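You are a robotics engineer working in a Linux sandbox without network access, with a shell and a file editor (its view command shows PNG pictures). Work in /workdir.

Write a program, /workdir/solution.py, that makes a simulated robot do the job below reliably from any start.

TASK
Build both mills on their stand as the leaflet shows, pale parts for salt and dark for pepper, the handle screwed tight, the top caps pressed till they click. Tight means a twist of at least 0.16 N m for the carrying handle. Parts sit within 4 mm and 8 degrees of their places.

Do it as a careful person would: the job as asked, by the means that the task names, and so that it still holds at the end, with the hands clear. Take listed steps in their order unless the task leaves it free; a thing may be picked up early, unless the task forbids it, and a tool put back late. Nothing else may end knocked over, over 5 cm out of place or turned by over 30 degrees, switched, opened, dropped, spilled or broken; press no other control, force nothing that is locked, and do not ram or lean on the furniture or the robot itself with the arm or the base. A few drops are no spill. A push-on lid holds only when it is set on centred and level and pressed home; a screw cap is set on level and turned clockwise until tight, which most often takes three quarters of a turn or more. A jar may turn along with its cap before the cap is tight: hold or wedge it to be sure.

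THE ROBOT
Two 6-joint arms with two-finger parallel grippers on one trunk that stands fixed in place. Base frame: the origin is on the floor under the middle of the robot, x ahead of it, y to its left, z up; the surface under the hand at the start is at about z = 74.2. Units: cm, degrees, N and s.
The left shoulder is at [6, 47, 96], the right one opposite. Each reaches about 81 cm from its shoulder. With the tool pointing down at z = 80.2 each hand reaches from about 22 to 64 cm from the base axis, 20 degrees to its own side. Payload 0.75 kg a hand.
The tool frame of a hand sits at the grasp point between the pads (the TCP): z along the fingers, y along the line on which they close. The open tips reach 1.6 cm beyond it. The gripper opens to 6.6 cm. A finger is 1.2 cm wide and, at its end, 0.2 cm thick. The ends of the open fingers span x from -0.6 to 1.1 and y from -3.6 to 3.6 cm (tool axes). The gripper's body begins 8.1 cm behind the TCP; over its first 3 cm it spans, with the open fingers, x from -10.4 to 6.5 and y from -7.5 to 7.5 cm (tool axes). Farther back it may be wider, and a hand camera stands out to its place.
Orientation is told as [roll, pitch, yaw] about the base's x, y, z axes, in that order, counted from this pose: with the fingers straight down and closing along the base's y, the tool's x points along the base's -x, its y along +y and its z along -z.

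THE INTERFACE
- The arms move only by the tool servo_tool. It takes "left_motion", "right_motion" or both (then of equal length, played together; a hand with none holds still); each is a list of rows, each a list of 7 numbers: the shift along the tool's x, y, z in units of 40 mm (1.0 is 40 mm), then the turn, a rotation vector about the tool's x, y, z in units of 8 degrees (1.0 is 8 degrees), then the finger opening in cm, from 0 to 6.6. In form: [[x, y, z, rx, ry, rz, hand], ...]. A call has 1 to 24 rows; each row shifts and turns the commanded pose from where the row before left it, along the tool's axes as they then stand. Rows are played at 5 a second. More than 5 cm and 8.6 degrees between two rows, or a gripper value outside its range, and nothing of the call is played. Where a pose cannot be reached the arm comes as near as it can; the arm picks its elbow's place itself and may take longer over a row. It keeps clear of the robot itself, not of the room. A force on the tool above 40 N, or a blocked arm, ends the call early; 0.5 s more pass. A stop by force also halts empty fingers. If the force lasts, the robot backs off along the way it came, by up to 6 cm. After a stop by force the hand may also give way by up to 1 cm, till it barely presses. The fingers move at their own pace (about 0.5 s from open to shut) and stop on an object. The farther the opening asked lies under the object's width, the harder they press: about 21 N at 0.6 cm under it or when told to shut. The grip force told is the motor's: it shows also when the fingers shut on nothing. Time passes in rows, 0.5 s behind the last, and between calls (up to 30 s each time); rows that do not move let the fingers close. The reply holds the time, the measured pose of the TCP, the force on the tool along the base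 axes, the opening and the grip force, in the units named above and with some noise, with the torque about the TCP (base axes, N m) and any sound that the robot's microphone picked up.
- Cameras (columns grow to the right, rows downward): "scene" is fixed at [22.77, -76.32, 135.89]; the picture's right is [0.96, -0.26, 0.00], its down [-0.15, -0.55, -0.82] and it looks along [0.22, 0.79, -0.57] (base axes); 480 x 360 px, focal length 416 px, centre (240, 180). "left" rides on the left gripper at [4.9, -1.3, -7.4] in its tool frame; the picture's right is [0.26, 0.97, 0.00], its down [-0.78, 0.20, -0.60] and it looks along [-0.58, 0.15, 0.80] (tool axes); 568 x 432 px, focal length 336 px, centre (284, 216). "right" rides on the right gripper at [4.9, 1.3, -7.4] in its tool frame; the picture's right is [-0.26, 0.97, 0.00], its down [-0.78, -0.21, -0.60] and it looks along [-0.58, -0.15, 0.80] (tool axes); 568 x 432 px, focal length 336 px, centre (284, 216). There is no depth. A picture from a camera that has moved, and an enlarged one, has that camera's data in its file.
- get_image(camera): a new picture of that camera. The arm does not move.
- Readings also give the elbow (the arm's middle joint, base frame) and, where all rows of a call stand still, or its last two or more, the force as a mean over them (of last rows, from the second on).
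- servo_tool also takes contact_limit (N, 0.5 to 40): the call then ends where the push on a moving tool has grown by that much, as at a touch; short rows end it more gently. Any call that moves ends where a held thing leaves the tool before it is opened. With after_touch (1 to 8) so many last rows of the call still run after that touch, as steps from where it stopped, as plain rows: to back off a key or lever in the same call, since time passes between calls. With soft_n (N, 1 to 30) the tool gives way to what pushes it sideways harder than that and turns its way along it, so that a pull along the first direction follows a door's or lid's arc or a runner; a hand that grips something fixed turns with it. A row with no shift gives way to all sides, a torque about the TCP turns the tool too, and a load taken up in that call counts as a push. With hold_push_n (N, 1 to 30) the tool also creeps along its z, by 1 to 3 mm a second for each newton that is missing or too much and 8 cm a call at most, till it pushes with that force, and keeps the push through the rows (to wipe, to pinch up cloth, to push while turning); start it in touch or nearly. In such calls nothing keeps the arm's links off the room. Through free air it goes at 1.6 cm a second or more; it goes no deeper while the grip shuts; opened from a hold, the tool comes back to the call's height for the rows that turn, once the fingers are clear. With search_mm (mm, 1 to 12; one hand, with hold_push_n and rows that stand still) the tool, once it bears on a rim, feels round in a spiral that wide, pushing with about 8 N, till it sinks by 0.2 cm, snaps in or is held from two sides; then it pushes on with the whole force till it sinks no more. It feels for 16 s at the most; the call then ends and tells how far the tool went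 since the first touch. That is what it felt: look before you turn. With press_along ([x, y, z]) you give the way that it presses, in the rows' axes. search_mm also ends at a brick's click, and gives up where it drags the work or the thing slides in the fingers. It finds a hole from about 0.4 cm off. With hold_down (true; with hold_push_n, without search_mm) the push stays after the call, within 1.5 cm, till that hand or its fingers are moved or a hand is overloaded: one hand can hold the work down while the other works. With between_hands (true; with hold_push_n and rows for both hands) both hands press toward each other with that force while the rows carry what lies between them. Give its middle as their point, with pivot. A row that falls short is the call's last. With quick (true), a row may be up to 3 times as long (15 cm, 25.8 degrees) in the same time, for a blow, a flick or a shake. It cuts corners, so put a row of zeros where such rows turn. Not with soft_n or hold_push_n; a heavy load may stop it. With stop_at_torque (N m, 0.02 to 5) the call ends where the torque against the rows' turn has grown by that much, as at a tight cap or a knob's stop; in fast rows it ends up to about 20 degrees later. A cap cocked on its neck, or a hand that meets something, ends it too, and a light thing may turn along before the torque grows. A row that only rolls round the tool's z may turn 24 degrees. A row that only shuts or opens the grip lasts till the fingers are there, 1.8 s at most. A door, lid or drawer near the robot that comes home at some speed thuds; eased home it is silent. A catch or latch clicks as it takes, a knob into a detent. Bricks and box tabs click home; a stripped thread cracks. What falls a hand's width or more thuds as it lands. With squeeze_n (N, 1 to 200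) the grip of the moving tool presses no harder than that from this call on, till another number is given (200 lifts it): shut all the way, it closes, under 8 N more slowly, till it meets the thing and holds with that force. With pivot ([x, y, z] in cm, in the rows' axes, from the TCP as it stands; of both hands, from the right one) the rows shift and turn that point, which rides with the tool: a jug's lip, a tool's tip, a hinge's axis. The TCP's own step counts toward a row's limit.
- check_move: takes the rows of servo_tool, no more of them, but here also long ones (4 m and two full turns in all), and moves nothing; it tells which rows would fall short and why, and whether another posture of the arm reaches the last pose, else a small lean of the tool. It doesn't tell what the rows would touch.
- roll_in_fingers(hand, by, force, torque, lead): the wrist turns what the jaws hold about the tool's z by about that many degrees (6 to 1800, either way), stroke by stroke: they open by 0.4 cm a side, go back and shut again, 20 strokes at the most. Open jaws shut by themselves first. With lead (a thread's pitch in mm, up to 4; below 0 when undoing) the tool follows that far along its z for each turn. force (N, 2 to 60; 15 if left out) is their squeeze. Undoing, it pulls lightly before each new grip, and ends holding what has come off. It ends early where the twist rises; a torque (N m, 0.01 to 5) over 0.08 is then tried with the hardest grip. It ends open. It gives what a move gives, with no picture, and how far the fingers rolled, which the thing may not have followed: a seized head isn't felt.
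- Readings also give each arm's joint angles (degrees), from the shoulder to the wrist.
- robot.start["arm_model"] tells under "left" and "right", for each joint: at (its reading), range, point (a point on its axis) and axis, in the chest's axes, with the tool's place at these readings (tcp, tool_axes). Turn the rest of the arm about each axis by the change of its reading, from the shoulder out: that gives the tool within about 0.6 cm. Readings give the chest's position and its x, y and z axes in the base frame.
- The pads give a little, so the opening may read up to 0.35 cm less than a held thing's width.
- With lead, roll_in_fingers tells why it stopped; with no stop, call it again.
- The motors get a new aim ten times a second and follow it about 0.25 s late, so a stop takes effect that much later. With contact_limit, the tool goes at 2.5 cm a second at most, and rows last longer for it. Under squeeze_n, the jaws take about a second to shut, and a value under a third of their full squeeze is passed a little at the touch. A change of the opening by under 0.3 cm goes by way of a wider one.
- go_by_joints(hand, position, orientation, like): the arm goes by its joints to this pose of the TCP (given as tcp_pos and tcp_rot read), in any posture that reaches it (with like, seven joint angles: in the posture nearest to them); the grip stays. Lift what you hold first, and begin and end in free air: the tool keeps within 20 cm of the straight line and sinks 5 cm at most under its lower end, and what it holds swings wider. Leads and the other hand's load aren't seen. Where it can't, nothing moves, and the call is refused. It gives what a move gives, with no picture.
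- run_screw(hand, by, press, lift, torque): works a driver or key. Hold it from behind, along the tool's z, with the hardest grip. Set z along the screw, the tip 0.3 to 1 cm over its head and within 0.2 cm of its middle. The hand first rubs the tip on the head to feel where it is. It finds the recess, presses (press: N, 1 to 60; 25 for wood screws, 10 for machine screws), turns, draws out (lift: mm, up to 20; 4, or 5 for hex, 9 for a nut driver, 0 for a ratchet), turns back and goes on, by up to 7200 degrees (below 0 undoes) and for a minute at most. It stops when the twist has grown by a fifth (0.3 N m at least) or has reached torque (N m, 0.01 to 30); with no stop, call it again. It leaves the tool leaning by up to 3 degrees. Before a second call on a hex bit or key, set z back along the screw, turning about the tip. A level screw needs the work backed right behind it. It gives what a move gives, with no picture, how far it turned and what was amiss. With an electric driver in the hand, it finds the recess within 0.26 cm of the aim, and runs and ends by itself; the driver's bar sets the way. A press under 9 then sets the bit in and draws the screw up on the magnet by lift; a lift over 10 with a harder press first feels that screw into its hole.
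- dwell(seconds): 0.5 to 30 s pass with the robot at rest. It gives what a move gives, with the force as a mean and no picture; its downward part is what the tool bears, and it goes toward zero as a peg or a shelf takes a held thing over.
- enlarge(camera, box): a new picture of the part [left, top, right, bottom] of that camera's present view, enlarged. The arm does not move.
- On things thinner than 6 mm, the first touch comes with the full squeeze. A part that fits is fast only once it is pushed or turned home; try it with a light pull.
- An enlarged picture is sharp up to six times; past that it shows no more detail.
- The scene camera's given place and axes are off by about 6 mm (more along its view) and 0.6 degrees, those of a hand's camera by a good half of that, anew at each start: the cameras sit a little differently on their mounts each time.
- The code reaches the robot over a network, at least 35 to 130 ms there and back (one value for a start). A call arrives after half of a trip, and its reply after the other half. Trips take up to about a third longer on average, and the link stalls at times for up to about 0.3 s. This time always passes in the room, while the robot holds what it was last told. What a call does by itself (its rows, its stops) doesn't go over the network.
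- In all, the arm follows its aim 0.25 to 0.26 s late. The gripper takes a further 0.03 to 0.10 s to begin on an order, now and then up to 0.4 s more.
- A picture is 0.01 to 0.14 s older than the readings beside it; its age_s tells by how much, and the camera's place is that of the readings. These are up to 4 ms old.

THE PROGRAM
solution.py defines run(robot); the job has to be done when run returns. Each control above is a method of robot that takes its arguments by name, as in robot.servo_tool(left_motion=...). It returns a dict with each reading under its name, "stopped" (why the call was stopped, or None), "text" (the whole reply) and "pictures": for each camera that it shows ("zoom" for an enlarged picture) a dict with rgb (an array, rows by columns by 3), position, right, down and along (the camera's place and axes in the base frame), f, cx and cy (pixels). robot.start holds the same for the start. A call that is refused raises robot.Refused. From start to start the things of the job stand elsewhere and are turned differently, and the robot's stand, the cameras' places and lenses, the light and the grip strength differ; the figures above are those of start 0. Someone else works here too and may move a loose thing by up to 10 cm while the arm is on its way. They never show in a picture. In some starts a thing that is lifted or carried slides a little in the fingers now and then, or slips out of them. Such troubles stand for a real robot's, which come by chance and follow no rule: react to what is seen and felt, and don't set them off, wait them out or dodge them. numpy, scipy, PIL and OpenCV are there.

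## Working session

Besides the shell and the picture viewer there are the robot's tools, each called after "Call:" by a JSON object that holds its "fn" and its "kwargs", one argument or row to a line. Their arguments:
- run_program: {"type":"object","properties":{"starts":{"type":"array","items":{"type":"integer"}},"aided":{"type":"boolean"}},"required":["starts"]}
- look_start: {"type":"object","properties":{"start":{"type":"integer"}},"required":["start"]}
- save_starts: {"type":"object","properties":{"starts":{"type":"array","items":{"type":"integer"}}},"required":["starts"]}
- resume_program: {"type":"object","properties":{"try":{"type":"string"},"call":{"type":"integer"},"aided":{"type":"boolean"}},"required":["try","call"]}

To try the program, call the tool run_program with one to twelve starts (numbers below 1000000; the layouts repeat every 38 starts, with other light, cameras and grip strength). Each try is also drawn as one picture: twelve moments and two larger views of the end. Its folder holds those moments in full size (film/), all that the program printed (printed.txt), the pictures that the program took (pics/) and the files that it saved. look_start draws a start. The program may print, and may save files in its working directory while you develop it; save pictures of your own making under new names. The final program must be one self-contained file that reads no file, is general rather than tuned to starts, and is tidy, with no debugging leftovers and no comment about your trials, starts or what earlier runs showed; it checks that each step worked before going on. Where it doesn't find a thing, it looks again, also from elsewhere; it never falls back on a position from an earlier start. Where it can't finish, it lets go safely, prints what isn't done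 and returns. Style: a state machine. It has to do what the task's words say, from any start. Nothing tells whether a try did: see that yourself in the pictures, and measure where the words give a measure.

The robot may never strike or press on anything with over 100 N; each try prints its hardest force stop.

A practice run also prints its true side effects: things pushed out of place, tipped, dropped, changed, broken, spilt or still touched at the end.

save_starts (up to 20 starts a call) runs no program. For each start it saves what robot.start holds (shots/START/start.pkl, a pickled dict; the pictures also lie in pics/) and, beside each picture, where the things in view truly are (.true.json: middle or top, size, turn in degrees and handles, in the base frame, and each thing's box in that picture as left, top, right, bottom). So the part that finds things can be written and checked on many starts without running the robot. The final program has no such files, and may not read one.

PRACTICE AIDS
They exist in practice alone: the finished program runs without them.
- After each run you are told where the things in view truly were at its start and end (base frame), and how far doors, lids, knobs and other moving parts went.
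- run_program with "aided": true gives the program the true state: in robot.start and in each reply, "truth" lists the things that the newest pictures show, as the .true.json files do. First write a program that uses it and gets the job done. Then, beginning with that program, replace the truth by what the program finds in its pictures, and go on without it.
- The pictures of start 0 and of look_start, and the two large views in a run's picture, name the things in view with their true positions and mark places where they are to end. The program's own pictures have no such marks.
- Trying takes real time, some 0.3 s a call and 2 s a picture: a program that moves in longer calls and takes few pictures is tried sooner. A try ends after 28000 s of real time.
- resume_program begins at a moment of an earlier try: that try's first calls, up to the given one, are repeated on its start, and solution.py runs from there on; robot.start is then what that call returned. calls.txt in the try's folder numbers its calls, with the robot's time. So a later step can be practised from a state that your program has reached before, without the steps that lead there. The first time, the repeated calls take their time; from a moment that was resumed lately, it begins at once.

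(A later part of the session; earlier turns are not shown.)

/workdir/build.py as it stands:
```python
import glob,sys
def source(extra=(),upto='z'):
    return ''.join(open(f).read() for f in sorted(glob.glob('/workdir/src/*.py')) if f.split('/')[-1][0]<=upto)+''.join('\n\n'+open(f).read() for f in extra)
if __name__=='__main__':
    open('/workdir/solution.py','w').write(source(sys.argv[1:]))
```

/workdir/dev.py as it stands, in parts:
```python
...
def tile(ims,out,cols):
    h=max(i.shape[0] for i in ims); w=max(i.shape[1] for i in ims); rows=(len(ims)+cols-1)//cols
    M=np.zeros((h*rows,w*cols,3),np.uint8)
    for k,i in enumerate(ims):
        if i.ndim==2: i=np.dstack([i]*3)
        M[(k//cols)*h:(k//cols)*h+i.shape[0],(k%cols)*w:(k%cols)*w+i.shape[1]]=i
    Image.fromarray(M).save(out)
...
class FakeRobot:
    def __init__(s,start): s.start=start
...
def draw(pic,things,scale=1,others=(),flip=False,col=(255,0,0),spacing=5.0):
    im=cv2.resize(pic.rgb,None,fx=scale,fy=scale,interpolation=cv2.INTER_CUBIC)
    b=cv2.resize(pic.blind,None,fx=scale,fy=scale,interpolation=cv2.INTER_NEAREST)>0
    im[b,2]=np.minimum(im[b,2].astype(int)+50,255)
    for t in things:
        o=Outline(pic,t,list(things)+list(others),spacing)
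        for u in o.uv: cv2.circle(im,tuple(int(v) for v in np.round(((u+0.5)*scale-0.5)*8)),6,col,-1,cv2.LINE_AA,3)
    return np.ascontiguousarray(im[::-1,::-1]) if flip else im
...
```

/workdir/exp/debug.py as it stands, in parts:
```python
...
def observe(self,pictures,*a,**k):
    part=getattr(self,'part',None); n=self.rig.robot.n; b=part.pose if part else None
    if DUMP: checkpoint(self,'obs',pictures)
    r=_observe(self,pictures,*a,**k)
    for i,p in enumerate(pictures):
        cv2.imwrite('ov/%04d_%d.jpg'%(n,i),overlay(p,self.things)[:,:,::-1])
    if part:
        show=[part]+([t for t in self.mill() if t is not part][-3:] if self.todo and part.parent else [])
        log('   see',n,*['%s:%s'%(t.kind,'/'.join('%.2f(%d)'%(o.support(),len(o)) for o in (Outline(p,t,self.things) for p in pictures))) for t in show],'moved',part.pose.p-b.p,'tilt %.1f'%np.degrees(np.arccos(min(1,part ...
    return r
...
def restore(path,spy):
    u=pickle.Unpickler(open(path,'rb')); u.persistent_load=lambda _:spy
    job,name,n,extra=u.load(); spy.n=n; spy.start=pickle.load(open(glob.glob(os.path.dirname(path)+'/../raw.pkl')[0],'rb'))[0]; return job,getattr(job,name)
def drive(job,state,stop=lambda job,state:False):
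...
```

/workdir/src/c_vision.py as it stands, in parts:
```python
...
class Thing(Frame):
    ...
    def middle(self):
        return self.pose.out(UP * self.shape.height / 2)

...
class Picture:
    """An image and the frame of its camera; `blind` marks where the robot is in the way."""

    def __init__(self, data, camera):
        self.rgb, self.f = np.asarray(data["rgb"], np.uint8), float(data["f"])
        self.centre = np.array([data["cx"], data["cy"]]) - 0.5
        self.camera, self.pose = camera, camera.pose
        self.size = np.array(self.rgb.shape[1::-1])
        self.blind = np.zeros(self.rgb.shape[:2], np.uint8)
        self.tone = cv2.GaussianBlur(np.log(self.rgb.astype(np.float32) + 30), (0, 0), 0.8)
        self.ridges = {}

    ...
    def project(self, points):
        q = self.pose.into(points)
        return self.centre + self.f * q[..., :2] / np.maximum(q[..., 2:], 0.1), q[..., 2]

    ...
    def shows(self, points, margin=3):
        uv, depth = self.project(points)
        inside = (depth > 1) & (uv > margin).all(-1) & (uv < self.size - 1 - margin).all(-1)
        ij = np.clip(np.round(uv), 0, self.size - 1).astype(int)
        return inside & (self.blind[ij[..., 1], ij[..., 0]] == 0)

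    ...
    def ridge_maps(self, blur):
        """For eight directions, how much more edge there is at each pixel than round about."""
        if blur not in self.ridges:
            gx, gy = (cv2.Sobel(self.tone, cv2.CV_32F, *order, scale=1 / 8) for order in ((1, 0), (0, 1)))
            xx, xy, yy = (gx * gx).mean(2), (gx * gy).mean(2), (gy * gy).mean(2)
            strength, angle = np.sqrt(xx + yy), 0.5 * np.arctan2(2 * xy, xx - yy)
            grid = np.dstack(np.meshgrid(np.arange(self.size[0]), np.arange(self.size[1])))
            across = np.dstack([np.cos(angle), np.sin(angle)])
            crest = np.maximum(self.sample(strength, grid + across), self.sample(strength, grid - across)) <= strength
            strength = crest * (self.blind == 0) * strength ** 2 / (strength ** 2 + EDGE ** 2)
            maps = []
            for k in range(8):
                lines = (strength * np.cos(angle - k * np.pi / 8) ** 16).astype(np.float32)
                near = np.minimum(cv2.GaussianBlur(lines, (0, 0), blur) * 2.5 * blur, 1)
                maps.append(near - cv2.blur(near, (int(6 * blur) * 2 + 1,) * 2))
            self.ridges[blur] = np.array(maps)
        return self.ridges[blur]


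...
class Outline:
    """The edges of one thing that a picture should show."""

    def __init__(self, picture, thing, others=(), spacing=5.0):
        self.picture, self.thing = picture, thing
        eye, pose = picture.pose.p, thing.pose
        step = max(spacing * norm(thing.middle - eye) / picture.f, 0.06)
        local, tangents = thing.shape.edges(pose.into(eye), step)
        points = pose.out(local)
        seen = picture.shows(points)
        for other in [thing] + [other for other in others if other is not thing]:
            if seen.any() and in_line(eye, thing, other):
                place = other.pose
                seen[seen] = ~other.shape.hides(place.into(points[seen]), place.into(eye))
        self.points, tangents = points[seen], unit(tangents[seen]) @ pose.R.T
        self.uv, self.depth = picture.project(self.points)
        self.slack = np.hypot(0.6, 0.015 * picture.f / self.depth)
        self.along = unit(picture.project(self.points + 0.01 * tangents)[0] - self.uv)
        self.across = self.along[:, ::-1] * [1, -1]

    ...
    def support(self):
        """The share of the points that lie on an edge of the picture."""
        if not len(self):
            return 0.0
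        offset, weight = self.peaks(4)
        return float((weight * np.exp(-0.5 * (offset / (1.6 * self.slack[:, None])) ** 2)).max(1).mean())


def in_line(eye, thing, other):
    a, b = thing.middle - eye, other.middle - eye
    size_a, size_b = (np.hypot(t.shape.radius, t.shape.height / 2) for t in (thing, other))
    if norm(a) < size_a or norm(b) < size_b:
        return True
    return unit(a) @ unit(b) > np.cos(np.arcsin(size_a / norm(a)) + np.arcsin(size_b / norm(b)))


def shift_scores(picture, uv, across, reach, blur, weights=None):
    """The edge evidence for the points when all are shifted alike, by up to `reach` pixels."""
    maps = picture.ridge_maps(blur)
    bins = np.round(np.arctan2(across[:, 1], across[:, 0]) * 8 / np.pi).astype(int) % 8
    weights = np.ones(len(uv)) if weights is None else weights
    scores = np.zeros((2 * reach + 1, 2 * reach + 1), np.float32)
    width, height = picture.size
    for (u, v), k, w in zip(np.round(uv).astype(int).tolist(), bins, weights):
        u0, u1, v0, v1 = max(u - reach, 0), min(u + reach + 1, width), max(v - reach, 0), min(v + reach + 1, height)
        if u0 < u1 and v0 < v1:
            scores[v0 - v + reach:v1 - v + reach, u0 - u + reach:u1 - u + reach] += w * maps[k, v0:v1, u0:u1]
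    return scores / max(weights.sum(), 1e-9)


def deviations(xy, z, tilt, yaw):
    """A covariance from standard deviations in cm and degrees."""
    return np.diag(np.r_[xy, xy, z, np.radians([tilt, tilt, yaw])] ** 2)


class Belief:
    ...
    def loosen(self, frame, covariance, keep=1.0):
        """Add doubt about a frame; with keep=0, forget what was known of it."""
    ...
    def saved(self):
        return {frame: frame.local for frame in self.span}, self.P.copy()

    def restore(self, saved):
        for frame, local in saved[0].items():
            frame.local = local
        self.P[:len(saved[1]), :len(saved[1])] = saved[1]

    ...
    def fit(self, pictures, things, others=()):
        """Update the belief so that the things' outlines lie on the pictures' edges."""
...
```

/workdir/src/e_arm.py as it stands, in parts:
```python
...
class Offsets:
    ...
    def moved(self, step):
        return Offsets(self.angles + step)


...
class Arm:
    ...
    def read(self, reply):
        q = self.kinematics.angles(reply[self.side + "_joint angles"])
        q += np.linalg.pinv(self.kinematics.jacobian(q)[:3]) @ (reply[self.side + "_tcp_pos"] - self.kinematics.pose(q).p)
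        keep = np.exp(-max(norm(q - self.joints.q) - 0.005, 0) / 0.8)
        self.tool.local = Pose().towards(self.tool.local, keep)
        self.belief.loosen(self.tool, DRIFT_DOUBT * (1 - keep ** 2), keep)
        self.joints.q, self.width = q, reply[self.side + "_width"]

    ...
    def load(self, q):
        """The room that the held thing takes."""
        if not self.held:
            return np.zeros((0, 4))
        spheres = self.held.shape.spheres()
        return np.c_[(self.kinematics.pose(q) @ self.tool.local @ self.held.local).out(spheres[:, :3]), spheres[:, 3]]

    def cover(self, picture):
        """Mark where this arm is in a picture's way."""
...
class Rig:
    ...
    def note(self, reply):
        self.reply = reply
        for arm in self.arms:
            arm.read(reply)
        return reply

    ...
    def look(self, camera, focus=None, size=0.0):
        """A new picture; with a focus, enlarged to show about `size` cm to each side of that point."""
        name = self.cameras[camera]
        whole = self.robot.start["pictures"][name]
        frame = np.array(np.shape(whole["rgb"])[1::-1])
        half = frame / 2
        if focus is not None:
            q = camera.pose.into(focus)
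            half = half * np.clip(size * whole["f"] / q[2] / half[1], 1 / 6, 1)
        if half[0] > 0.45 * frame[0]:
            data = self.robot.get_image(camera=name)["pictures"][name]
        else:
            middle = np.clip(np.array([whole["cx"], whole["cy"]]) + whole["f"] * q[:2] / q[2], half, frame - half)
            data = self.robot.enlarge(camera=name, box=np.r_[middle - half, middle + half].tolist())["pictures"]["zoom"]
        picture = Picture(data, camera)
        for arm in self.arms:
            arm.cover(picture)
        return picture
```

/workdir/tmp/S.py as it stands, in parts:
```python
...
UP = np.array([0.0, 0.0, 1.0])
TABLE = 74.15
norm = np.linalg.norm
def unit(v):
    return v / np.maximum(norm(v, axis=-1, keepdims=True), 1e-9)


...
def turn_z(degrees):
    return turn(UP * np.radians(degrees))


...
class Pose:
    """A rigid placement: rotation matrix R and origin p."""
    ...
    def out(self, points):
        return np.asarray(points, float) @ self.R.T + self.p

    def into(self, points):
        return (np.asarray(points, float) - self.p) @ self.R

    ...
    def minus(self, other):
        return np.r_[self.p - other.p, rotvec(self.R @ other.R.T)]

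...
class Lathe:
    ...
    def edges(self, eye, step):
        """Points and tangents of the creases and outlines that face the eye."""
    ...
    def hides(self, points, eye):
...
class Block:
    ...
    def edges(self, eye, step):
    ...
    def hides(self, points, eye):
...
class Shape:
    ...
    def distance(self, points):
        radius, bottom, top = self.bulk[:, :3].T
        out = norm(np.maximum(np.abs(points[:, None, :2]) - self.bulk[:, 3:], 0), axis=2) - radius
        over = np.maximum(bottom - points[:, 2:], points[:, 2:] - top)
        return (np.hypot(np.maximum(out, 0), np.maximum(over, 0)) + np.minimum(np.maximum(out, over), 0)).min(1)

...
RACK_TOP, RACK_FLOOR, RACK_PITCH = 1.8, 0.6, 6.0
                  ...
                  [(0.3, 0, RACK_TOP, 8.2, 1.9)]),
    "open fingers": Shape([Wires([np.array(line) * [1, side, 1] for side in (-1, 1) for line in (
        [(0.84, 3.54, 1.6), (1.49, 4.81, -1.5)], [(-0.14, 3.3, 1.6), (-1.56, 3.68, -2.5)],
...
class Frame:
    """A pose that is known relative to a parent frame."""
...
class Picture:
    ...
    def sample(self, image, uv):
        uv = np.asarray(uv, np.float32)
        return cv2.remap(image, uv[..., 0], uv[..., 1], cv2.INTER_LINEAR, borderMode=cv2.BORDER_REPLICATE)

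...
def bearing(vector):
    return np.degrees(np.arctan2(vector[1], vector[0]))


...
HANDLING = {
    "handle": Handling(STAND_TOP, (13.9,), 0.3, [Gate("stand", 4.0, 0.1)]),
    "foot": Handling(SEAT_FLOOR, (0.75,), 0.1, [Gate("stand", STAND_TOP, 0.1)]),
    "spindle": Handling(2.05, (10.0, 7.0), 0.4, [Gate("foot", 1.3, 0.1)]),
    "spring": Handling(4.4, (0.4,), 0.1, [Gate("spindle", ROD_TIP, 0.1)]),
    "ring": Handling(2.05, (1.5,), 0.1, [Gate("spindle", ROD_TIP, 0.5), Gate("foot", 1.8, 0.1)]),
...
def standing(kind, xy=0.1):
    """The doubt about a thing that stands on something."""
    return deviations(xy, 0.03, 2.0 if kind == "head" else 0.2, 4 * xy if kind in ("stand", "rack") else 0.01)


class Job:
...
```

```bash
cd /workdir; d=$(ls -d runs/* | tail -1); grep -E "REP|!!" $d/out.txt | cut -c1-420; python3 - <<'E'
import glob,cv2,numpy as np
d=sorted(glob.glob('/workdir/runs/*'))[-1]
fs=[f for f in sorted(glob.glob(d+'/pics/*.png')) if 'zoom' in f][-12:]
ims=[cv2.resize(cv2.imread(f)[::-1,::-1],(284,216)) for f in fs]
cv2.imwrite('/workdir/tmp/m.png',np.vstack([np.hstack(ims[i:i+4]) for i in (0,4,8)]))
E
```

```text
REP press 0.7 tip [0.1  0.09 1.12] F [3.6, 1.8, 4.8] w 1.61 [('spindle', [49.9, -13.0, 83.1], 0), ('head', [50.0, -12.9, 87.2], 0)] ['stopped', 'text', 't', "right joints allow a turn about the tool's z of", 'chest position', 'chest axes', 'truth', 'pictures'] ['t: 657.9', "right joints allow a turn about the tool's z of: [170.0, -180.0]"]
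REP press 0.3 tip [0.15 0.11 0.87] F [2.4, 1.0, 4.9] w 1.61 [('spindle', [49.9, -13.0, 83.0], 0), ('head', [50.0, -12.9, 87.2], 0)] ['stopped', 'text', 't', "right joints allow a turn about the tool's z of", 'chest position', 'chest axes', 'truth', 'pictures'] ['t: 658.7', "right joints allow a turn about the tool's z of: [170.0, -180.0]"]
REP press 0.0 tip [0.04 0.12 0.52] F [4.2, 2.0, 6.7] w 1.61 [('spindle', [49.9, -13.0, 83.0], 0), ('head', [50.0, -13.0, 87.2], 0)] ['stopped', 'text', 't', "right joints allow a turn about the tool's z of", 'chest position', 'chest axes', 'truth', 'pictures'] ['t: 659.7', "right joints allow a turn about the tool's z of: [170.0, -180.0]"]
   !! 468 servo_tool None ['heard: snap']
REP press -0.4 tip [0.08 0.15 0.43] F [-8.2, -5.1, 5.7] w 1.61 [('spindle', [49.9, -13.0, 83.0], 0), ('head', [50.0, -13.0, 87.2], 0)] ['stopped', 'text', 't', "right joints allow a turn about the tool's z of", 'chest position', 'chest axes', 'heard', 'truth', 'pictures'] ['t: 660.7', "right joints allow a turn about the tool's z of: [170.0, -180.0]", 'heard: snap']
REP press -0.8 tip [0.37 0.29 0.43] F [1.9, 1.1, 12.9] w 1.61 [('spindle', [50.1, -12.9, 83.0], 1), ('head', [50.1, -12.9, 87.3], 1)] ['stopped', 'text', 't', "right joints allow a turn about the tool's z of", 'chest position', 'chest axes', 'truth', 'pictures'] ['t: 661.7', "right joints allow a turn about the tool's z of: [170.0, -180.0]"]
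REP press -1.2 tip [0.47 0.25 0.39] F [-0.9, -0.7, 13.5] w 1.61 [('spindle', [50.1, -12.9, 83.0], 1), ('head', [50.1, -12.9, 87.3], 1)] ['stopped', 'text', 't', "right joints allow a turn about the tool's z of", 'chest position', 'chest axes', 'truth', 'pictures'] ['t: 662.8', "right joints allow a turn about the tool's z of: [170.0, -180.0]"]
REP press -1.6 tip [ 0.35  0.31 -0.15] F [4.9, 3.6, 16.8] w 1.62 [('spindle', [50.0, -12.9, 83.0], 1), ('head', [50.1, -12.8, 87.2], 0)] ['stopped', 'text', 't', "right joints allow a turn about the tool's z of", 'chest position', 'chest axes', 'truth', 'pictures'] ['t: 663.8', "right joints allow a turn about the tool's z of: [170.0, -180.0]"]
REP press -2.0 tip [ 0.34  0.33 -0.17] F [0.0, 2.3, 19.4] w 1.59 [('spindle', [50.0, -12.9, 83.0], 1), ('head', [50.1, -12.8, 87.2], 0)] ['stopped', 'text', 't', "right joints allow a turn about the tool's z of", 'chest position', 'chest axes', 'truth', 'pictures'] ['t: 664.8', "right joints allow a turn about the tool's z of: [170.0, -180.0]"]
REP press -2.6 tip [ 0.49  0.43 -0.17] F [3.0, 3.0, 21.9] w 1.59 [('spindle', [50.1, -12.8, 83.0], 2), ('head', [50.3, -12.7, 87.3], 1)] ['stopped', 'text', 't', "right joints allow a turn about the tool's z of", 'chest position', 'chest axes', 'truth', 'pictures'] ['t: 665.8', "right joints allow a turn about the tool's z of: [170.0, -180.0]"]
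REP open tip [ 0.53  0.44 -0.22] F [0.8, 1.2, 23.0] w 3.35 [('spindle', [50.1, -12.9, 83.0], 1), ('head', [50.2, -12.8, 87.2], 0)] ['stopped', 'text', 't', "right joints allow a turn about the tool's z of", 'chest position', 'chest axes', 'truth', 'pictures'] ['t: 667.2', "right joints allow a turn about the tool's z of: [170.0, -180.0]"]
REP off tip [0.3  0.15 2.31] F [-1.8, -1.2, -7.2] w 3.5 [('spindle', [50.0, -12.9, 83.0], 0), ('head', [50.1, -12.9, 87.2], 0)] ['stopped', 'text', 't', "right joints allow a turn about the tool's z of", 'chest position', 'chest axes', 'truth', 'pictures'] ['t: 668.8', "right joints allow a turn about the tool's z of: [170.0, -180.0]"]
```

View /workdir/tmp/m.png

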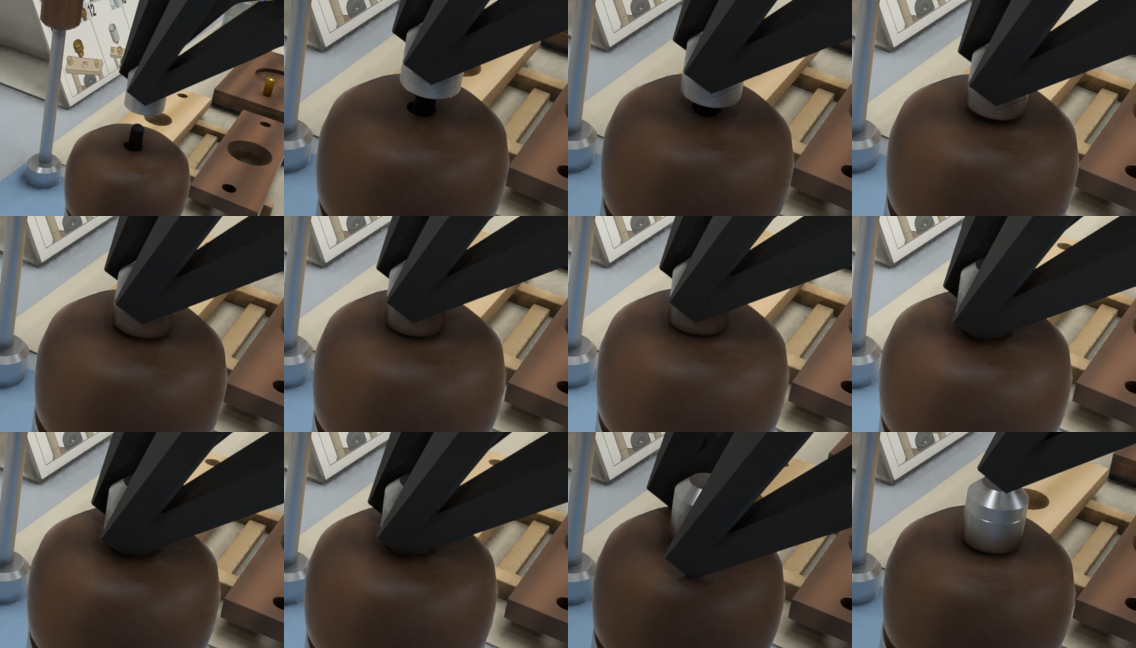

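```bash
cd /workdir
python3 - <<'E'
p='/workdir/src/c_vision.py'; s=open(p).read()
old=s[s.index("    def __init__(self, picture, thing, others=(), spacing=5.0):"):s.index("        self.uv, self.depth = picture.project(self.points)")]
new='''    def __init__(self, picture, thing, others=(), spacing=5.0, whole=False):
        self.picture, self.thing = picture, thing
        eye, pose = picture.pose.p, thing.pose
        step = max(spacing * norm(thing.middle - eye) / picture.f, 0.06)
        local, tangents = thing.shape.edges(pose.into(eye), step)
        points = pose.out(local)
        seen = picture.shows(points) | whole
        for other in [thing] + [other for other in others if other is not thing]:
            if seen.any() and in_line(eye, thing, other):
                place = other.pose
                seen[seen] = ~other.shape.hides(place.into(points[seen]), place.into(eye))
        self.points, tangents = points[seen], unit(tangents[seen]) @ pose.R.T
'''
s=s.replace(old,new)
s=s.replace("""    bins = np.round(np.arctan2(across[:, 1], across[:, 0]) * 8 / np.pi).astype(int) % 8
    weights = np.ones(len(uv)) if weights is None else weights""","""    weights = np.ones(len(uv)) if weights is None else weights""")
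s=s.replace("zip(np.round(uv).astype(int).tolist(), bins, weights)","zip(np.round(uv).astype(int).tolist(), direction_bins(across), weights)")
s=s.replace('''def shift_scores(''','''def direction_bins(across):
    return np.round(np.arctan2(across[:, 1], across[:, 0]) * 8 / np.pi).astype(int) % 8


def shift_scores(''')
s=s.replace("""    def __init__(self, data, camera):
        self.rgb,""","""    def __init__(self, data, camera, readings=None):
        self.readings = readings
        self.rgb,""")
s=s.replace("self.ridges[blur] = np.array(maps)","self.ridges[blur] = np.array(maps, np.float16)")
open(p,'w').write(s)
p='/workdir/src/e_arm.py'; s=open(p).read()
s=s.replace("picture = Picture(data, camera)","picture = Picture(data, camera, self.reply)")
open(p,'w').write(s)
E
cat > src/g_find.py <<'E'


# --------------------------------------------------------------------------------------
# Finding things on the table
# --------------------------------------------------------------------------------------

Find = namedtuple("Find", "score thing")
WORK_AREA = np.array([[20.0, -44.0], [74.0, 44.0]])


def evidence(pictures, thing, shifts, blur, others=(), spacing=7.0):
    """For each level shift of a thing: the edge evidence along its outlines, and how many views show it."""
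    total, views = np.zeros(len(shifts)), np.zeros(len(shifts))
    for picture in pictures:
        if not picture.shows(thing.middle + shifts[::7]).any():
            continue
        outline = Outline(picture, thing, others, spacing, whole=True)
        if len(outline) < 4:
            continue
        every = len(outline) // 90 + 1
        q = picture.pose.into(outline.points[::every]).astype(np.float32)[:, None] + (shifts @ picture.pose.R).astype(np.float32)
        u, v = (np.round(q[..., k] / np.maximum(q[..., 2], 1) * picture.f + picture.centre[k]).astype(np.int32) for k in (0, 1))
        seen = (u >= 0) & (u < picture.size[0]) & (v >= 0) & (v < picture.size[1])
        u, v = u * seen, v * seen
        seen &= picture.blind[v, u] == 0
        weight = len(outline) / (len(outline) + 12)
        total += weight * (picture.ridge_maps(blur)[direction_bins(outline.across[::every])[:, None], v, u] * seen).mean(0, np.float32)
        views += weight * seen.mean(0)
    return total / (views + 1)


def lattice(reach, pitch):
    steps = np.arange(-reach + pitch / 2, reach, pitch)
    return np.array([(x, y, 0) for x in steps for y in steps])


def search(pictures, kind, resting, area, others=(), count=6):
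    """The likeliest places in an area for a thing that rests in one of the given ways, best first."""
    tiles = np.ceil((area[1] - area[0]) / 12).astype(int)
    centres = [np.r_[area.mean(0) + 12 * (np.array(ij) - (tiles - 1) / 2), 0] for ij in np.ndindex(*tiles)]
    coarse, fine, peaks = lattice(6, 0.3), lattice(0.35, 0.07), []
    for pose, centre in product(resting, centres):
        scores = evidence(pictures, Thing(kind, pose.moved(centre)), coarse, 2.0)
        for _ in range(3):
            best = scores.argmax()
            peaks.append((scores[best], pose.moved(centre + coarse[best])))
            scores[norm(coarse - coarse[best], axis=1) < 1.5] = -1
    finds = []
    for _, pose in sorted(peaks, key=lambda peak: -peak[0]):
        if len(finds) < count and all(norm(pose.minus(find.thing.pose) * [1, 1, 1, 8, 8, 8]) > 1.0 for find in finds):
            scores = evidence(pictures, Thing(kind, pose), fine, 1.0, others, 4.0)
            finds.append(Find(scores.max(), Thing(kind, pose.moved(fine[scores.argmax()]))))
    return sorted(finds, key=lambda find: -find.score)
E
cat > t20.py <<'E'
from dev import *
import time
def replay(d):
    start,RAW,TR=pickle.load(open(d+'/raw.pkl','rb')); job=Job(FakeRobot(start)); rig=job.rig; pics=[]
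    cams={v:k for k,v in rig.cameras.items()}
    for name,reply,data in RAW:
        rig.note(reply); p=Picture(data,cams[name],reply)
        for a in rig.arms: a.cover(p)
        pics.append(p)
    return job,pics,TR
def near(TR,t):
    b=min(TR,key=lambda x:norm((x['centre']-t.middle)[:2])); d=norm((b['centre']-t.middle)[:2])
    return '%s%.1f'%(b['name'].split()[-1][:4],d) if d<2.5 else '(%.0f,%.0f)'%tuple(t.middle[:2])
if __name__=='__main__':
  for d in sys.argv[1:]:
    job,pics,TR=replay(d); t0=time.time(); B=job.belief
    f=search(pics[:4],'stand',[Pose(UP*TABLE,turn_z(y)) for y in range(-105,-74,3)],np.array([[36,-18],[60,18]]))
    print(d,len(TR),[('%.2f'%s,near(TR,t),round(bearing(t.pose.R[:,0]))) for s,t in f[:4]],[t['yaw'] for t in TR if 'stand' in t['name']],'%.1f s'%(time.time()-t0))
    st=f[0].thing; B.loosen(st,deviations(1.5,.03,.1,2)); B.fit(pics[:4],[st])
    for arm in job.arms:
        own=[p for p in pics if p.camera is arm.camera]
        B.fit([Picture(dict(rgb=np.max([s.rgb for s in own],0),f=own[0].f,cx=own[0].centre[0]+.5,cy=own[0].centre[1]+.5),arm.camera)],[Thing('open fingers',Pose(),arm.tool)])
    for p in pics[4:]:
        job.rig.note(p.readings); B.fit([p],[st]); p.pose=p.camera.pose
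    print(' stand',['%.2f(%d)'%(o.support(),len(o)) for o in (Outline(p,st) for p in pics)],near(TR,st))
    for kind in HANDLING:
        t0=time.time(); f=search(pics,kind,[Pose(UP*(TABLE+(RACK_FLOOR if kind=='spindle' else 0)))],WORK_AREA,[st])
        print('  %8s'%kind,' '.join('%.2f %-9s'%(s,near(TR,t)) for s,t in f),'%.1f s'%(time.time()-t0))
E
python3 t20.py runs/016_start0 runs/017_start6
```

```text
runs/016_start0 16 [('0.23', 'stan0.9', -90), ('0.10', '(50,10)', -90), ('0.06', 'stan1.4', -84), ('0.06', 'stan1.5', -102)] [-90.0] 2.2 s
 stand ['0.30(228)', '0.27(132)', '0.29(315)', '0.22(195)', '0.48(219)', '0.43(180)', '0.37(188)', '0.30(234)', '0.27(136)', '0.14(16)', '0.00(0)', '0.35(212)', '0.62(204)', '0.63(218)', '0.68(278)', '0.78(235)', '0.84(146)', '0.75(129)'] stan0.3
    handle 0.15 hand0.2   0.05 foot0.4   0.04 spin0.1   0.04 (72,-5)   0.03 (28,-7)   0.03 spin1.1   6.2 s
      foot 0.16 foot0.4   0.16 foot0.4   0.13 coll0.4   0.10 coll0.5   0.04 ring0.5   0.04 ring0.4   2.7 s
   spindle 0.13 spin0.4   0.12 hand0.9   0.09 spin0.4   0.07 (77,2)    0.05 (27,5)    0.05 (74,1)    2.1 s
    spring 0.19 spri0.3   0.17 spri0.2   0.11 (55,11)   0.11 (41,8)    0.08 (35,-33)  0.08 hand0.9   1.2 s
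      ring 0.24 ring0.6   0.23 ring0.1   0.13 (48,-38)  0.09 (50,1)    0.06 head0.7   0.05 foot0.3   1.6 s
    barrel 0.15 barr0.2   0.15 barr0.4   0.10 (35,-42)  0.07 foot0.1   0.05 foot0.3   0.05 (34,-45)  1.8 s
    collar 0.27 coll0.5   0.19 coll0.5   0.12 foot0.2   0.11 (35,-33)  0.08 head0.3   0.08 foot0.5   1.4 s
      head 0.24 head0.2   0.19 head0.5   0.15 (50,-13)  0.13 (35,-33)  0.11 coll0.3   0.06 coll0.5   1.4 s
       cap 0.17 (40,8)    0.17 (55,11)   0.10 spri0.5   0.10 hand0.7   0.08 spri0.3   0.07 (35,-33)  0.9 s
runs/017_start6 16 [('0.15', 'stan0.4', -90), ('0.10', '(44,-13)', -90), ('0.08', 'stan1.1', -84), ('0.08', '(43,16)', -87)] [-89.0] 2.1 s
 stand ['0.24(213)', '0.23(226)', '0.25(197)', '0.23(196)', '0.24(249)', '0.37(203)', '0.44(206)', '0.31(274)', '0.25(176)', '0.19(127)', '0.07(49)', '0.38(229)', '0.59(192)', '0.61(194)', '0.59(250)', '0.72(141)', '0.81(63)', '0.00(0)'] stan0.6
    handle 0.14 hand0.7   0.06 hand2.3   0.05 spin0.4   0.04 spin0.8   0.02 (41,-48)  0.00 foot0.4   5.6 s
      foot 0.16 foot0.4   0.13 foot0.3   0.11 coll0.4   0.10 coll0.5   0.05 ring0.8   0.03 ring0.7   2.7 s
   spindle 0.12 spin0.4   0.11 spin0.5   0.08 hand0.5   0.03 (65,-20)  0.01 foot1.2   0.00 (25,45)   1.8 s
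    spring 0.18 spri0.5   0.15 spri0.3   0.10 (21,-15)  0.09 (35,-4)   0.08 (66,47)   0.04 hand0.9   1.0 s
      ring 0.21 ring0.4   0.18 ring0.7   0.09 (44,-33)  0.08 (45,9)    0.07 foot0.7   0.07 head0.4   1.4 s
    barrel 0.13 barr0.5   0.12 barr0.7   0.07 (30,-37)  0.06 foot0.3   0.05 (30,-41)  0.04 (30,-40)  1.8 s
    collar 0.23 coll0.4   0.19 coll0.7   0.12 (31,-28)  0.09 foot0.5   0.09 foot0.4   0.08 head0.4   1.3 s
      head 0.25 head0.4   0.17 head0.8   0.10 (31,-28)  0.08 coll1.0   0.06 coll0.6   0.06 foot0.4   1.3 s
       cap 0.14 (35,-4)   0.13 spri0.6   0.11 (21,-15)  0.11 (52,2)    0.10 spri0.3   0.08 hand0.9   0.9 s
```

```bash
cd /workdir && cat > t21.py <<'E'
from t20 import *
job,pics,TR=replay(sys.argv[1]); B=job.belief
f=search(pics[:4],'stand',[Pose(UP*TABLE,turn_z(y)) for y in range(-105,-74,3)],np.array([[36,-18],[60,18]]))
st=f[0].thing; ims=[draw(p,[st]) for p in pics[:2]]; print(st.pose.p,[Outline(p,st).support() for p in pics[:4]])
B.loosen(st,deviations(1.5,.03,.1,2)); B.fit(pics[:4],[st]); print(st.pose.p,[Outline(p,st).support() for p in pics[:4]])
tile(ims+[draw(p,[st]) for p in pics[:2]],'tmp/m.png',2)
E
python3 t21.py runs/017_start6
```

```text
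[43.62  1.61 74.15] [0.6240133661218726, 0.5228764398074022, 0.6137175982988997, 0.5240509184538598]
[43.38  1.65 74.15] [0.7472330082946769, 0.7776091174256438, 0.7488956343566437, 0.7284664331687101]
```

View /workdir/tmp/m.png

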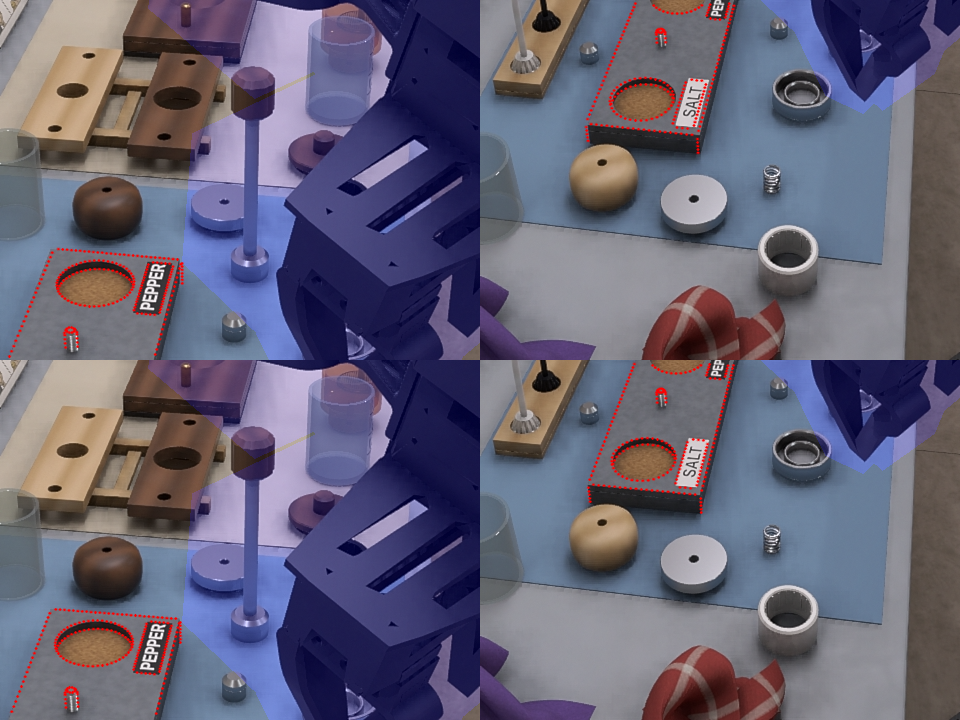

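```bash
cd /workdir && python3 - <<'E'
p='/workdir/src/c_vision.py'; s=open(p).read()
s=s.replace("self.ridges[blur] = np.array(maps, np.float16)","self.ridges[blur] = np.round(100 * np.array(maps)).astype(np.int8)")
s=s.replace("return scores / max(weights.sum(), 1e-9)","return scores / max(100 * weights.sum(), 1e-9)")
s=s.replace('how much more edge there is at each pixel than round about."""','how much more edge (per cent) there is at each pixel than round about."""')
open(p,'w').write(s)
p='/workdir/src/g_find.py'; s=open(p).read()
s=s.replace("return total / (views + 1)","return total / 100 / (views + 1)")
open(p,'w').write(s)
p='/workdir/t20.py'; s=open(p).read()
s=s.replace("""    print(' stand'""","""    sv=B.saved()
    for p in pics:
        job.rig.note(p.readings); B.fit([p],[st]); p.pose=p.camera.pose; B.restore(sv)
    print(' stand'""")
open(p,'w').write(s)
E
python3 t20.py runs/016_start0 runs/017_start6 runs/016_start7
```

```text
runs/016_start0 16 [('0.23', 'stan0.9', -90), ('0.10', '(50,10)', -90), ('0.06', 'stan1.4', -84), ('0.06', 'stan1.5', -102)] [-90.0] 1.7 s
 stand ['0.77(224)', '0.85(130)', '0.78(316)', '0.80(200)', '0.67(219)', '0.68(180)', '0.62(188)', '0.67(234)', '0.75(134)', '0.95(21)', '0.00(0)', '0.78(214)', '0.76(204)', '0.72(218)', '0.75(278)', '0.80(236)', '0.84(147)', '0.75(129)'] stan0.3
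    handle 0.26 hand0.2   0.05 spin0.2   0.04 foot0.1   0.04 foot1.5   0.03 spin0.6   0.03 (72,-5)   4.4 s
      foot 0.22 foot0.2   0.13 foot0.3   0.12 coll0.3   0.11 coll0.3   0.10 (50,-13)  0.10 (50,2)    1.9 s
   spindle 0.21 spin0.3   0.15 spin0.3   0.09 hand0.3   0.07 (77,3)    0.05 foot0.2   0.04 (28,5)    1.4 s
    spring 0.26 spri0.3   0.18 spri0.2   0.13 (55,11)   0.11 (40,8)    0.09 (58,-38)  0.09 (35,-32)  0.8 s
      ring 0.27 ring0.2   0.27 ring0.4   0.11 (48,-38)  0.10 head0.4   0.07 head0.9   0.06 foot0.3   1.1 s
    barrel 0.20 barr0.5   0.20 barr0.2   0.10 (35,-42)  0.08 foot0.3   0.04 (35,-45)  0.04 foot0.5   1.4 s
    collar 0.32 coll0.3   0.30 coll0.3   0.12 foot0.3   0.11 head0.4   0.08 (35,-33)  0.07 foot0.3   1.2 s
      head 0.33 head0.2   0.30 head0.4   0.20 (50,-13)  0.11 (35,-33)  0.10 coll0.3   0.06 coll0.4   1.2 s
       cap 0.28 (41,8)    0.25 (55,11)   0.13 (35,-33)  0.12 spri0.5   0.09 hand0.7   0.09 spri0.1   0.8 s
runs/017_start6 16 [('0.15', 'stan0.4', -90), ('0.10', '(44,-13)', -90), ('0.08', 'stan1.1', -84), ('0.08', '(43,16)', -87)] [-89.0] 1.7 s
 stand ['0.75(219)', '0.78(226)', '0.75(197)', '0.73(171)', '0.84(248)', '0.81(203)', '0.73(200)', '0.77(270)', '0.81(170)', '0.86(125)', '0.81(43)', '0.62(227)', '0.70(192)', '0.70(196)', '0.68(250)', '0.72(141)', '0.81(63)', '0.00(0)'] stan0.6
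    handle 0.28 hand0.7   0.07 spin1.0   0.05 spin1.0   0.05 foot0.7   0.03 foot1.7   0.02 (51,-46)  4.3 s
      foot 0.22 foot0.7   0.16 foot0.7   0.12 coll0.6   0.10 coll0.7   0.10 (45,9)    0.05 ring0.9   1.6 s
   spindle 0.22 spin0.7   0.17 spin0.7   0.08 hand0.4   0.05 (33,-28)  0.05 hand2.3   0.04 (41,-48)  1.3 s
    spring 0.24 spri0.6   0.22 spri0.6   0.13 (35,-4)   0.11 (21,-15)  0.07 (53,-33)  0.00 (41,8)    0.8 s
      ring 0.27 ring0.6   0.24 ring0.7   0.10 (44,-33)  0.09 (45,9)    0.09 head1.2   0.07 foot1.3   1.2 s
    barrel 0.23 barr0.8   0.15 barr0.8   0.09 (31,-37)  0.07 (31,-39)  0.06 foot0.7   0.06 foot0.9   1.5 s
    collar 0.33 coll0.6   0.28 coll0.8   0.15 head0.8   0.13 foot0.7   0.10 (31,-28)  0.09 foot0.7   1.3 s
      head 0.36 head0.8   0.34 head0.7   0.12 barr0.8   0.11 (31,-28)  0.08 coll0.8   0.07 coll0.4   1.3 s
       cap 0.27 (35,-4)   0.23 (52,2)    0.14 spri0.7   0.12 spri0.5   0.11 (21,-15)  0.09 hand1.1   0.8 s
runs/016_start7 16 [('0.19', 'stan1.6', -87), ('0.08', 'stan1.7', -99), ('0.08', 'stan2.1', -81), ('0.08', '(48,7)', -90)] [-86.0] 1.8 s
 stand ['0.79(224)', '0.72(103)', '0.76(220)', '0.71(104)', '0.68(217)', '0.66(170)', '0.57(186)', '0.57(226)', '0.73(120)', '0.94(22)', '0.00(0)', '0.74(231)', '0.74(208)', '0.70(222)', '0.73(290)', '0.79(243)', '0.82(137)', '0.74(132)'] stan0.5
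    handle 0.26 hand0.3   0.08 (27,-3)   0.07 (27,-1)   0.05 spin0.3   0.03 foot0.6   0.03 spin0.5   4.7 s
      foot 0.22 foot0.5   0.13 coll0.5   0.12 coll0.4   0.11 foot0.4   0.10 (51,-14)  0.10 (50,1)    1.9 s
   spindle 0.16 spin0.4   0.15 spin0.5   0.11 (27,-0)   0.08 hand0.5   0.05 foot0.5   0.03 (28,-4)   1.5 s
    spring 0.25 spri0.4   0.24 spri0.4   0.13 (58,-18)  0.12 (53,11)   0.08 (35,-33)  0.07 hand0.7   0.9 s
      ring 0.26 ring0.5   0.20 ring0.3   0.11 (48,-38)  0.09 head0.4   0.09 (49,1)    0.06 foot0.9   1.2 s
    barrel 0.18 barr0.5   0.15 barr0.4   0.11 (34,-42)  0.07 head0.5   0.05 (34,-45)  0.05 foot0.4   1.5 s
    collar 0.26 coll0.5   0.25 coll0.2   0.16 head0.5   0.10 foot0.5   0.10 (35,-33)  0.07 foot0.5   1.2 s
      head 0.31 head0.5   0.22 head0.3   0.12 (35,-33)  0.12 barr0.3   0.09 coll0.7   0.08 foot0.7   1.2 s
       cap 0.23 (58,-18)  0.20 (53,11)   0.13 (35,-33)  0.13 spri0.4   0.12 spri0.5   0.08 hand0.9   0.8 s
```

```bash
cd /workdir && cat >> src/g_find.py <<'E'


def has_room(thing, things):
    """Whether a thing could be there without running into the others."""
    spheres = thing.shape.spheres()
    spheres = np.c_[thing.pose.out(spheres[:, :3]), spheres[:, 3]]
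    solid = [other for other in things if not (other.kind == "rack" and thing.kind in ("spindle", "handle"))]
    return all((other.shape.distance(other.pose.into(spheres[:, :3])) > spheres[:, 3] - 0.7).all() for other in solid)


def shade(pictures, thing):
    """How pale a thing's near side looks."""
    radius, bottom, top = thing.shape.bulk[-1, :3]
    axis = thing.pose.out(np.linspace(bottom, top, 9)[3:-1, None] * UP)
    samples = []
    for picture in pictures:
        points = axis + 0.9 * radius * unit((picture.pose.p - axis) * [1, 1, 0])
        points = points[picture.shows(points)]
        if len(points):
            samples += list(picture.sample(picture.tone, picture.project(points)[0][None])[0].mean(1))
    return np.median(samples) if samples else 0.0
E
cat > t22.py <<'E'
from t20 import *
def calibrated(d):
    job,pics,TR=replay(d); B=job.belief
    f=search(pics[:4],'stand',[Pose(UP*TABLE,turn_z(y)) for y in range(-105,-74,3)],np.array([[36,-18],[60,18]]))
    st=f[0].thing; B.loosen(st,deviations(1.5,.03,.1,2)); things=[st]
    for arm in job.arms:
        own=[p for p in pics if p.camera is arm.camera]
        B.fit([Picture(dict(rgb=np.max([s.rgb for s in own],0),f=own[0].f,cx=own[0].centre[0]+.5,cy=own[0].centre[1]+.5),arm.camera)],[Thing('open fingers',Pose(),arm.tool)])
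    def recall():
        for p in pics: job.rig.note(p.readings); B.fit([p],things)
        sv=B.saved()
        for p in pics: job.rig.note(p.readings); B.fit([p],things); p.pose=p.camera.pose; B.restore(sv)
    recall()
    finds=[f for kind in HANDLING for f in search(pics,kind,[Pose(UP*(TABLE+(RACK_FLOOR if kind=='spindle' else 0)))],WORK_AREA,[st])]
    used=[];left=[]
    for s,t in sorted(finds,key=lambda f:-f.score):
        if has_room(t,things):
            if sum(o.kind==t.kind for o in things)<(1 if t.kind=='handle' else 2): things.append(t); B.loosen(t,standing(t.kind,.2)); used.append((s,t))
            else: left.append((s,t))
    recall()
    print(d,'weakest',[('%.2f'%s,t.kind,near(TR,t)) for s,t in used[-3:]],'best left',[('%.2f'%s,t.kind,near(TR,t)) for s,t in left[:2]])
    print('  ',[near(TR,t) for t in things],[(t.kind,round(float(shade(pics,t)),2),round(t.pose.p[1])) for t in things if t.kind in('ring','head','spindle')])
    for p in pics: p.ridges={}
    return job,pics,things,TR
if __name__=='__main__':
    for d in sys.argv[1:]:
        job,pics,things,TR=calibrated(d)
        pickle.dump(([(p.rgb,p.f,p.centre,p.pose,p.blind) for p in pics],[(t.kind,t.pose) for t in things],TR),open('tmp/cal_%s.pkl'%d.split('start')[1],'wb'))
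E
(python3 t22.py runs/016_start{0,2,7} runs/017_start3 > tmp/a.txt &  python3 t22.py runs/017_start{6,9,12} > tmp/b.txt; wait); cat tmp/a.txt tmp/b.txt
```

```text
runs/016_start0 weakest [('0.18', 'spring', 'spri0.1'), ('0.15', 'spindle', 'spin0.3'), ('0.13', 'foot', 'foot0.3')] best left [('0.13', 'cap', '(35,-33)'), ('0.11', 'head', '(35,-33)')]
   ['stan0.3', 'head0.2', 'coll0.3', 'coll0.3', 'head0.4', '(41,8)', 'ring0.1', 'ring0.4', 'hand0.2', 'spri0.3', '(55,11)', 'foot0.2', 'spin0.3', 'barr0.5', 'barr0.2', 'spri0.1', 'spin0.3', 'foot0.3'] [('head', 4.3, -22), ('head', 5.02, 18), ('ring', 4.03, -18), ('ring', 5.2, 17), ('spindle', 3.99, -5), ('spindle', 5.2, 1)]
runs/016_start2 weakest [('0.17', 'foot', 'foot0.1'), ('0.15', 'spring', 'spri0.2'), ('0.15', 'handle', 'hand0.6')] best left [('0.12', 'head', '(30,-28)'), ('0.10', 'collar', '(30,-28)')]
   ['stan0.1', 'head0.2', 'coll0.1', 'cap0.1', 'cap0.1', 'coll0.2', 'spri0.1', 'ring0.2', 'head0.1', 'ring0.2', 'barr0.1', 'foot0.1', 'barr0.0', 'spin0.0', 'spin0.1', 'foot0.1', 'spri0.2', 'hand0.6'] [('head', 4.37, -18), ('ring', 5.2, 22), ('head', 4.97, 22), ('ring', 4.03, -19), ('spindle', 5.21, 3), ('spindle', 3.93, -3)]
runs/016_start7 weakest [('0.15', 'barrel', 'barr0.2'), ('0.15', 'spindle', 'spin0.3'), ('0.11', 'foot', 'foot0.4')] best left [('0.13', 'cap', '(35,-33)'), ('0.12', 'head', '(35,-33)')]
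   ['stan0.4', 'head0.4', 'hand0.2', 'coll0.4', 'ring0.5', 'spri0.3', 'coll0.3', 'spri0.4', '(58,-18)', 'foot0.4', 'head0.2', 'ring0.2', '(53,11)', 'barr0.4', 'spin0.3', 'barr0.2', 'spin0.3', 'foot0.4'] [('head', 4.27, -25), ('ring', 3.91, -23), ('head', 4.91, 20), ('ring', 5.06, 16), ('spindle', 5.18, 0), ('spindle', 4.04, -6)]
runs/017_start3 weakest [('0.18', 'barrel', 'barr0.3'), ('0.18', 'spindle', 'spin0.3'), ('0.13', 'spring', 'spri0.4')] best left [('0.13', 'ring', '(48,-38)'), ('0.12', 'cap', '(35,-33)')]
   ['stan0.4', 'head0.4', 'head0.2', 'hand0.3', 'coll0.2', 'ring0.3', 'coll0.5', '(51,19)', 'ring0.5', 'foot0.4', 'barr0.5', 'foot0.3', '(67,-29)', 'spri0.4', 'spin0.4', 'barr0.3', 'spin0.3', 'spri0.4'] [('head', 4.4, -16), ('head', 5.0, 12), ('ring', 5.16, 10), ('ring', 4.03, -25), ('spindle', 4.15, -6), ('spindle', 5.29, 0)]
runs/017_start6 weakest [('0.17', 'spindle', 'spin0.8'), ('0.16', 'foot', 'foot0.7'), ('0.15', 'barrel', 'barr0.8')] best left [('0.11', 'head', '(31,-28)'), ('0.11', 'spring', '(21,-15)')]
   ['stan0.7', 'head0.9', 'head0.7', 'coll0.6', 'hand0.8', 'coll0.8', '(35,-4)', 'ring0.6', 'ring0.7', 'spri0.6', 'barr0.9', '(52,2)', 'spin0.8', 'spri0.7', 'foot0.7', 'spin0.8', 'foot0.7', 'barr0.8'] [('head', 4.35, -16), ('head', 4.8, 18), ('ring', 5.1, 24), ('ring', 4.07, -20), ('spindle', 3.82, 0), ('spindle', 5.08, 6)]
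runs/017_start9 weakest [('0.16', 'spindle', 'spin0.7'), ('0.16', 'barrel', 'barr0.6'), ('0.15', 'handle', 'hand0.6')] best left [('0.12', 'cap', '(35,-23)'), ('0.12', 'head', '(35,-23)')]
   ['stan0.7', 'head0.6', 'head0.6', '(40,12)', 'ring0.7', 'ring0.8', 'coll0.6', 'coll0.7', 'foot0.8', 'cap0.8', 'foot0.8', 'spri0.8', 'spin0.7', 'spri0.7', 'barr0.7', 'spin0.7', 'barr0.6', 'hand0.6'] [('head', 4.36, -12), ('head', 4.94, 23), ('ring', 4.01, -16), ('ring', 5.04, 21), ('spindle', 3.93, 4), ('spindle', 5.27, 10)]
runs/017_start12 weakest [('0.15', 'foot', 'foot0.4'), ('0.11', 'spindle', 'spin0.2'), ('0.08', 'spindle', 'spin0.5')] best left [('0.13', 'ring', '(49,-38)'), ('0.10', 'barrel', '(35,-42)')]
   ['stan0.3', 'head0.4', 'coll0.4', 'hand0.4', 'coll0.2', 'ring0.3', 'head0.3', '(57,-13)', 'ring0.1', '(52,19)', 'spri0.3', 'foot0.3', 'spri0.3', 'barr0.5', 'barr0.4', 'foot0.4', 'spin0.2', 'spin0.5'] [('head', 4.44, -22), ('ring', 4.07, -26), ('head', 4.98, 11), ('ring', 5.27, 15), ('spindle', 4.87, -6), ('spindle', 5.24, 0)]
```

```bash
cd /workdir && cat > t23.py <<'E'
from dev import *
import time,warnings
warnings.simplefilter('ignore')
def loadcal(n):
    P,T,TR=pickle.load(open('tmp/cal_%s.pkl'%n,'rb')); pics=[]
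    for rgb,f,c,pose,blind in P:
        p=Picture(dict(rgb=rgb,f=f,cx=c[0]+.5,cy=c[1]+.5),Frame(pose)); p.blind=blind; pics.append(p)
    return pics,[Thing(k,p) for k,p in T],TR
CELL=0.5; LOW=np.array([10,-60.]); N=(150,240)
ground=np.dstack([*np.meshgrid(LOW[0]+CELL*np.arange(N[0]),LOW[1]+CELL*np.arange(N[1]),indexing='ij'),np.full(N,TABLE)])
def carve(pics):
    flat=np.array([np.where(p.shows(ground)[...,None],p.sample(cv2.GaussianBlur(p.tone,(0,0),1.5),p.project(ground)[0]),np.nan) for p in pics])
    for _ in range(2):
        common=np.nanmedian(flat,0)
        flat-=np.nan_to_num(np.nanmedian((flat-common).reshape(len(pics),-1,3),1))[:,None,None]
    off=np.abs(flat-common).max(3); agree=off<0.09
    clear=agree&(agree.sum(0)>=np.maximum(2,0.4*np.isfinite(off).sum(0)))
    clear=[cv2.erode(c.astype(np.uint8),np.ones((3,3))) for c in clear]
    height=np.zeros(N); unknown=np.zeros(N)
    for z in np.arange(1,17.0,1):
        votes=np.zeros(N); seen=np.zeros(N)
        for p,c,o in zip(pics,clear,off):
            e=p.pose.p; hit=e[:2]+(ground[...,:2]-e[:2])*(e[2]-TABLE)/(e[2]-TABLE-z); ij=((hit-LOW)/CELL).astype(np.float32)
            votes+=cv2.remap(c,ij[...,1],ij[...,0],cv2.INTER_NEAREST); seen+=cv2.remap(np.isfinite(o).astype(np.uint8),ij[...,1],ij[...,0],cv2.INTER_NEAREST)
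        height[(votes<1)&(height==z-1)]=z
    return common,height,np.isfinite(off).sum(0)
if __name__=='__main__':
    ims=[]
    for n in sys.argv[1:]:
        pics,things,TR=loadcal(n); t0=time.time(); common,h,cnt=carve(pics); print(time.time()-t0)
        im=np.clip(np.nan_to_num(np.exp(common)-30),0,255).astype(np.uint8)
        hm=cv2.applyColorMap((h*15).astype(np.uint8),cv2.COLORMAP_JET)[...,::-1].copy(); hm[cnt<2]//=2
        ims+=[cv2.resize(x[::-1,::-1],None,fx=2.4,fy=2.4,interpolation=cv2.INTER_NEAREST) for x in (im,hm)]
    tile(ims,'tmp/m.png',2)
E
python3 t23.py 0 6 3
```

```text
0.4876368045806885
0.4626162052154541
0.4623410701751709
```

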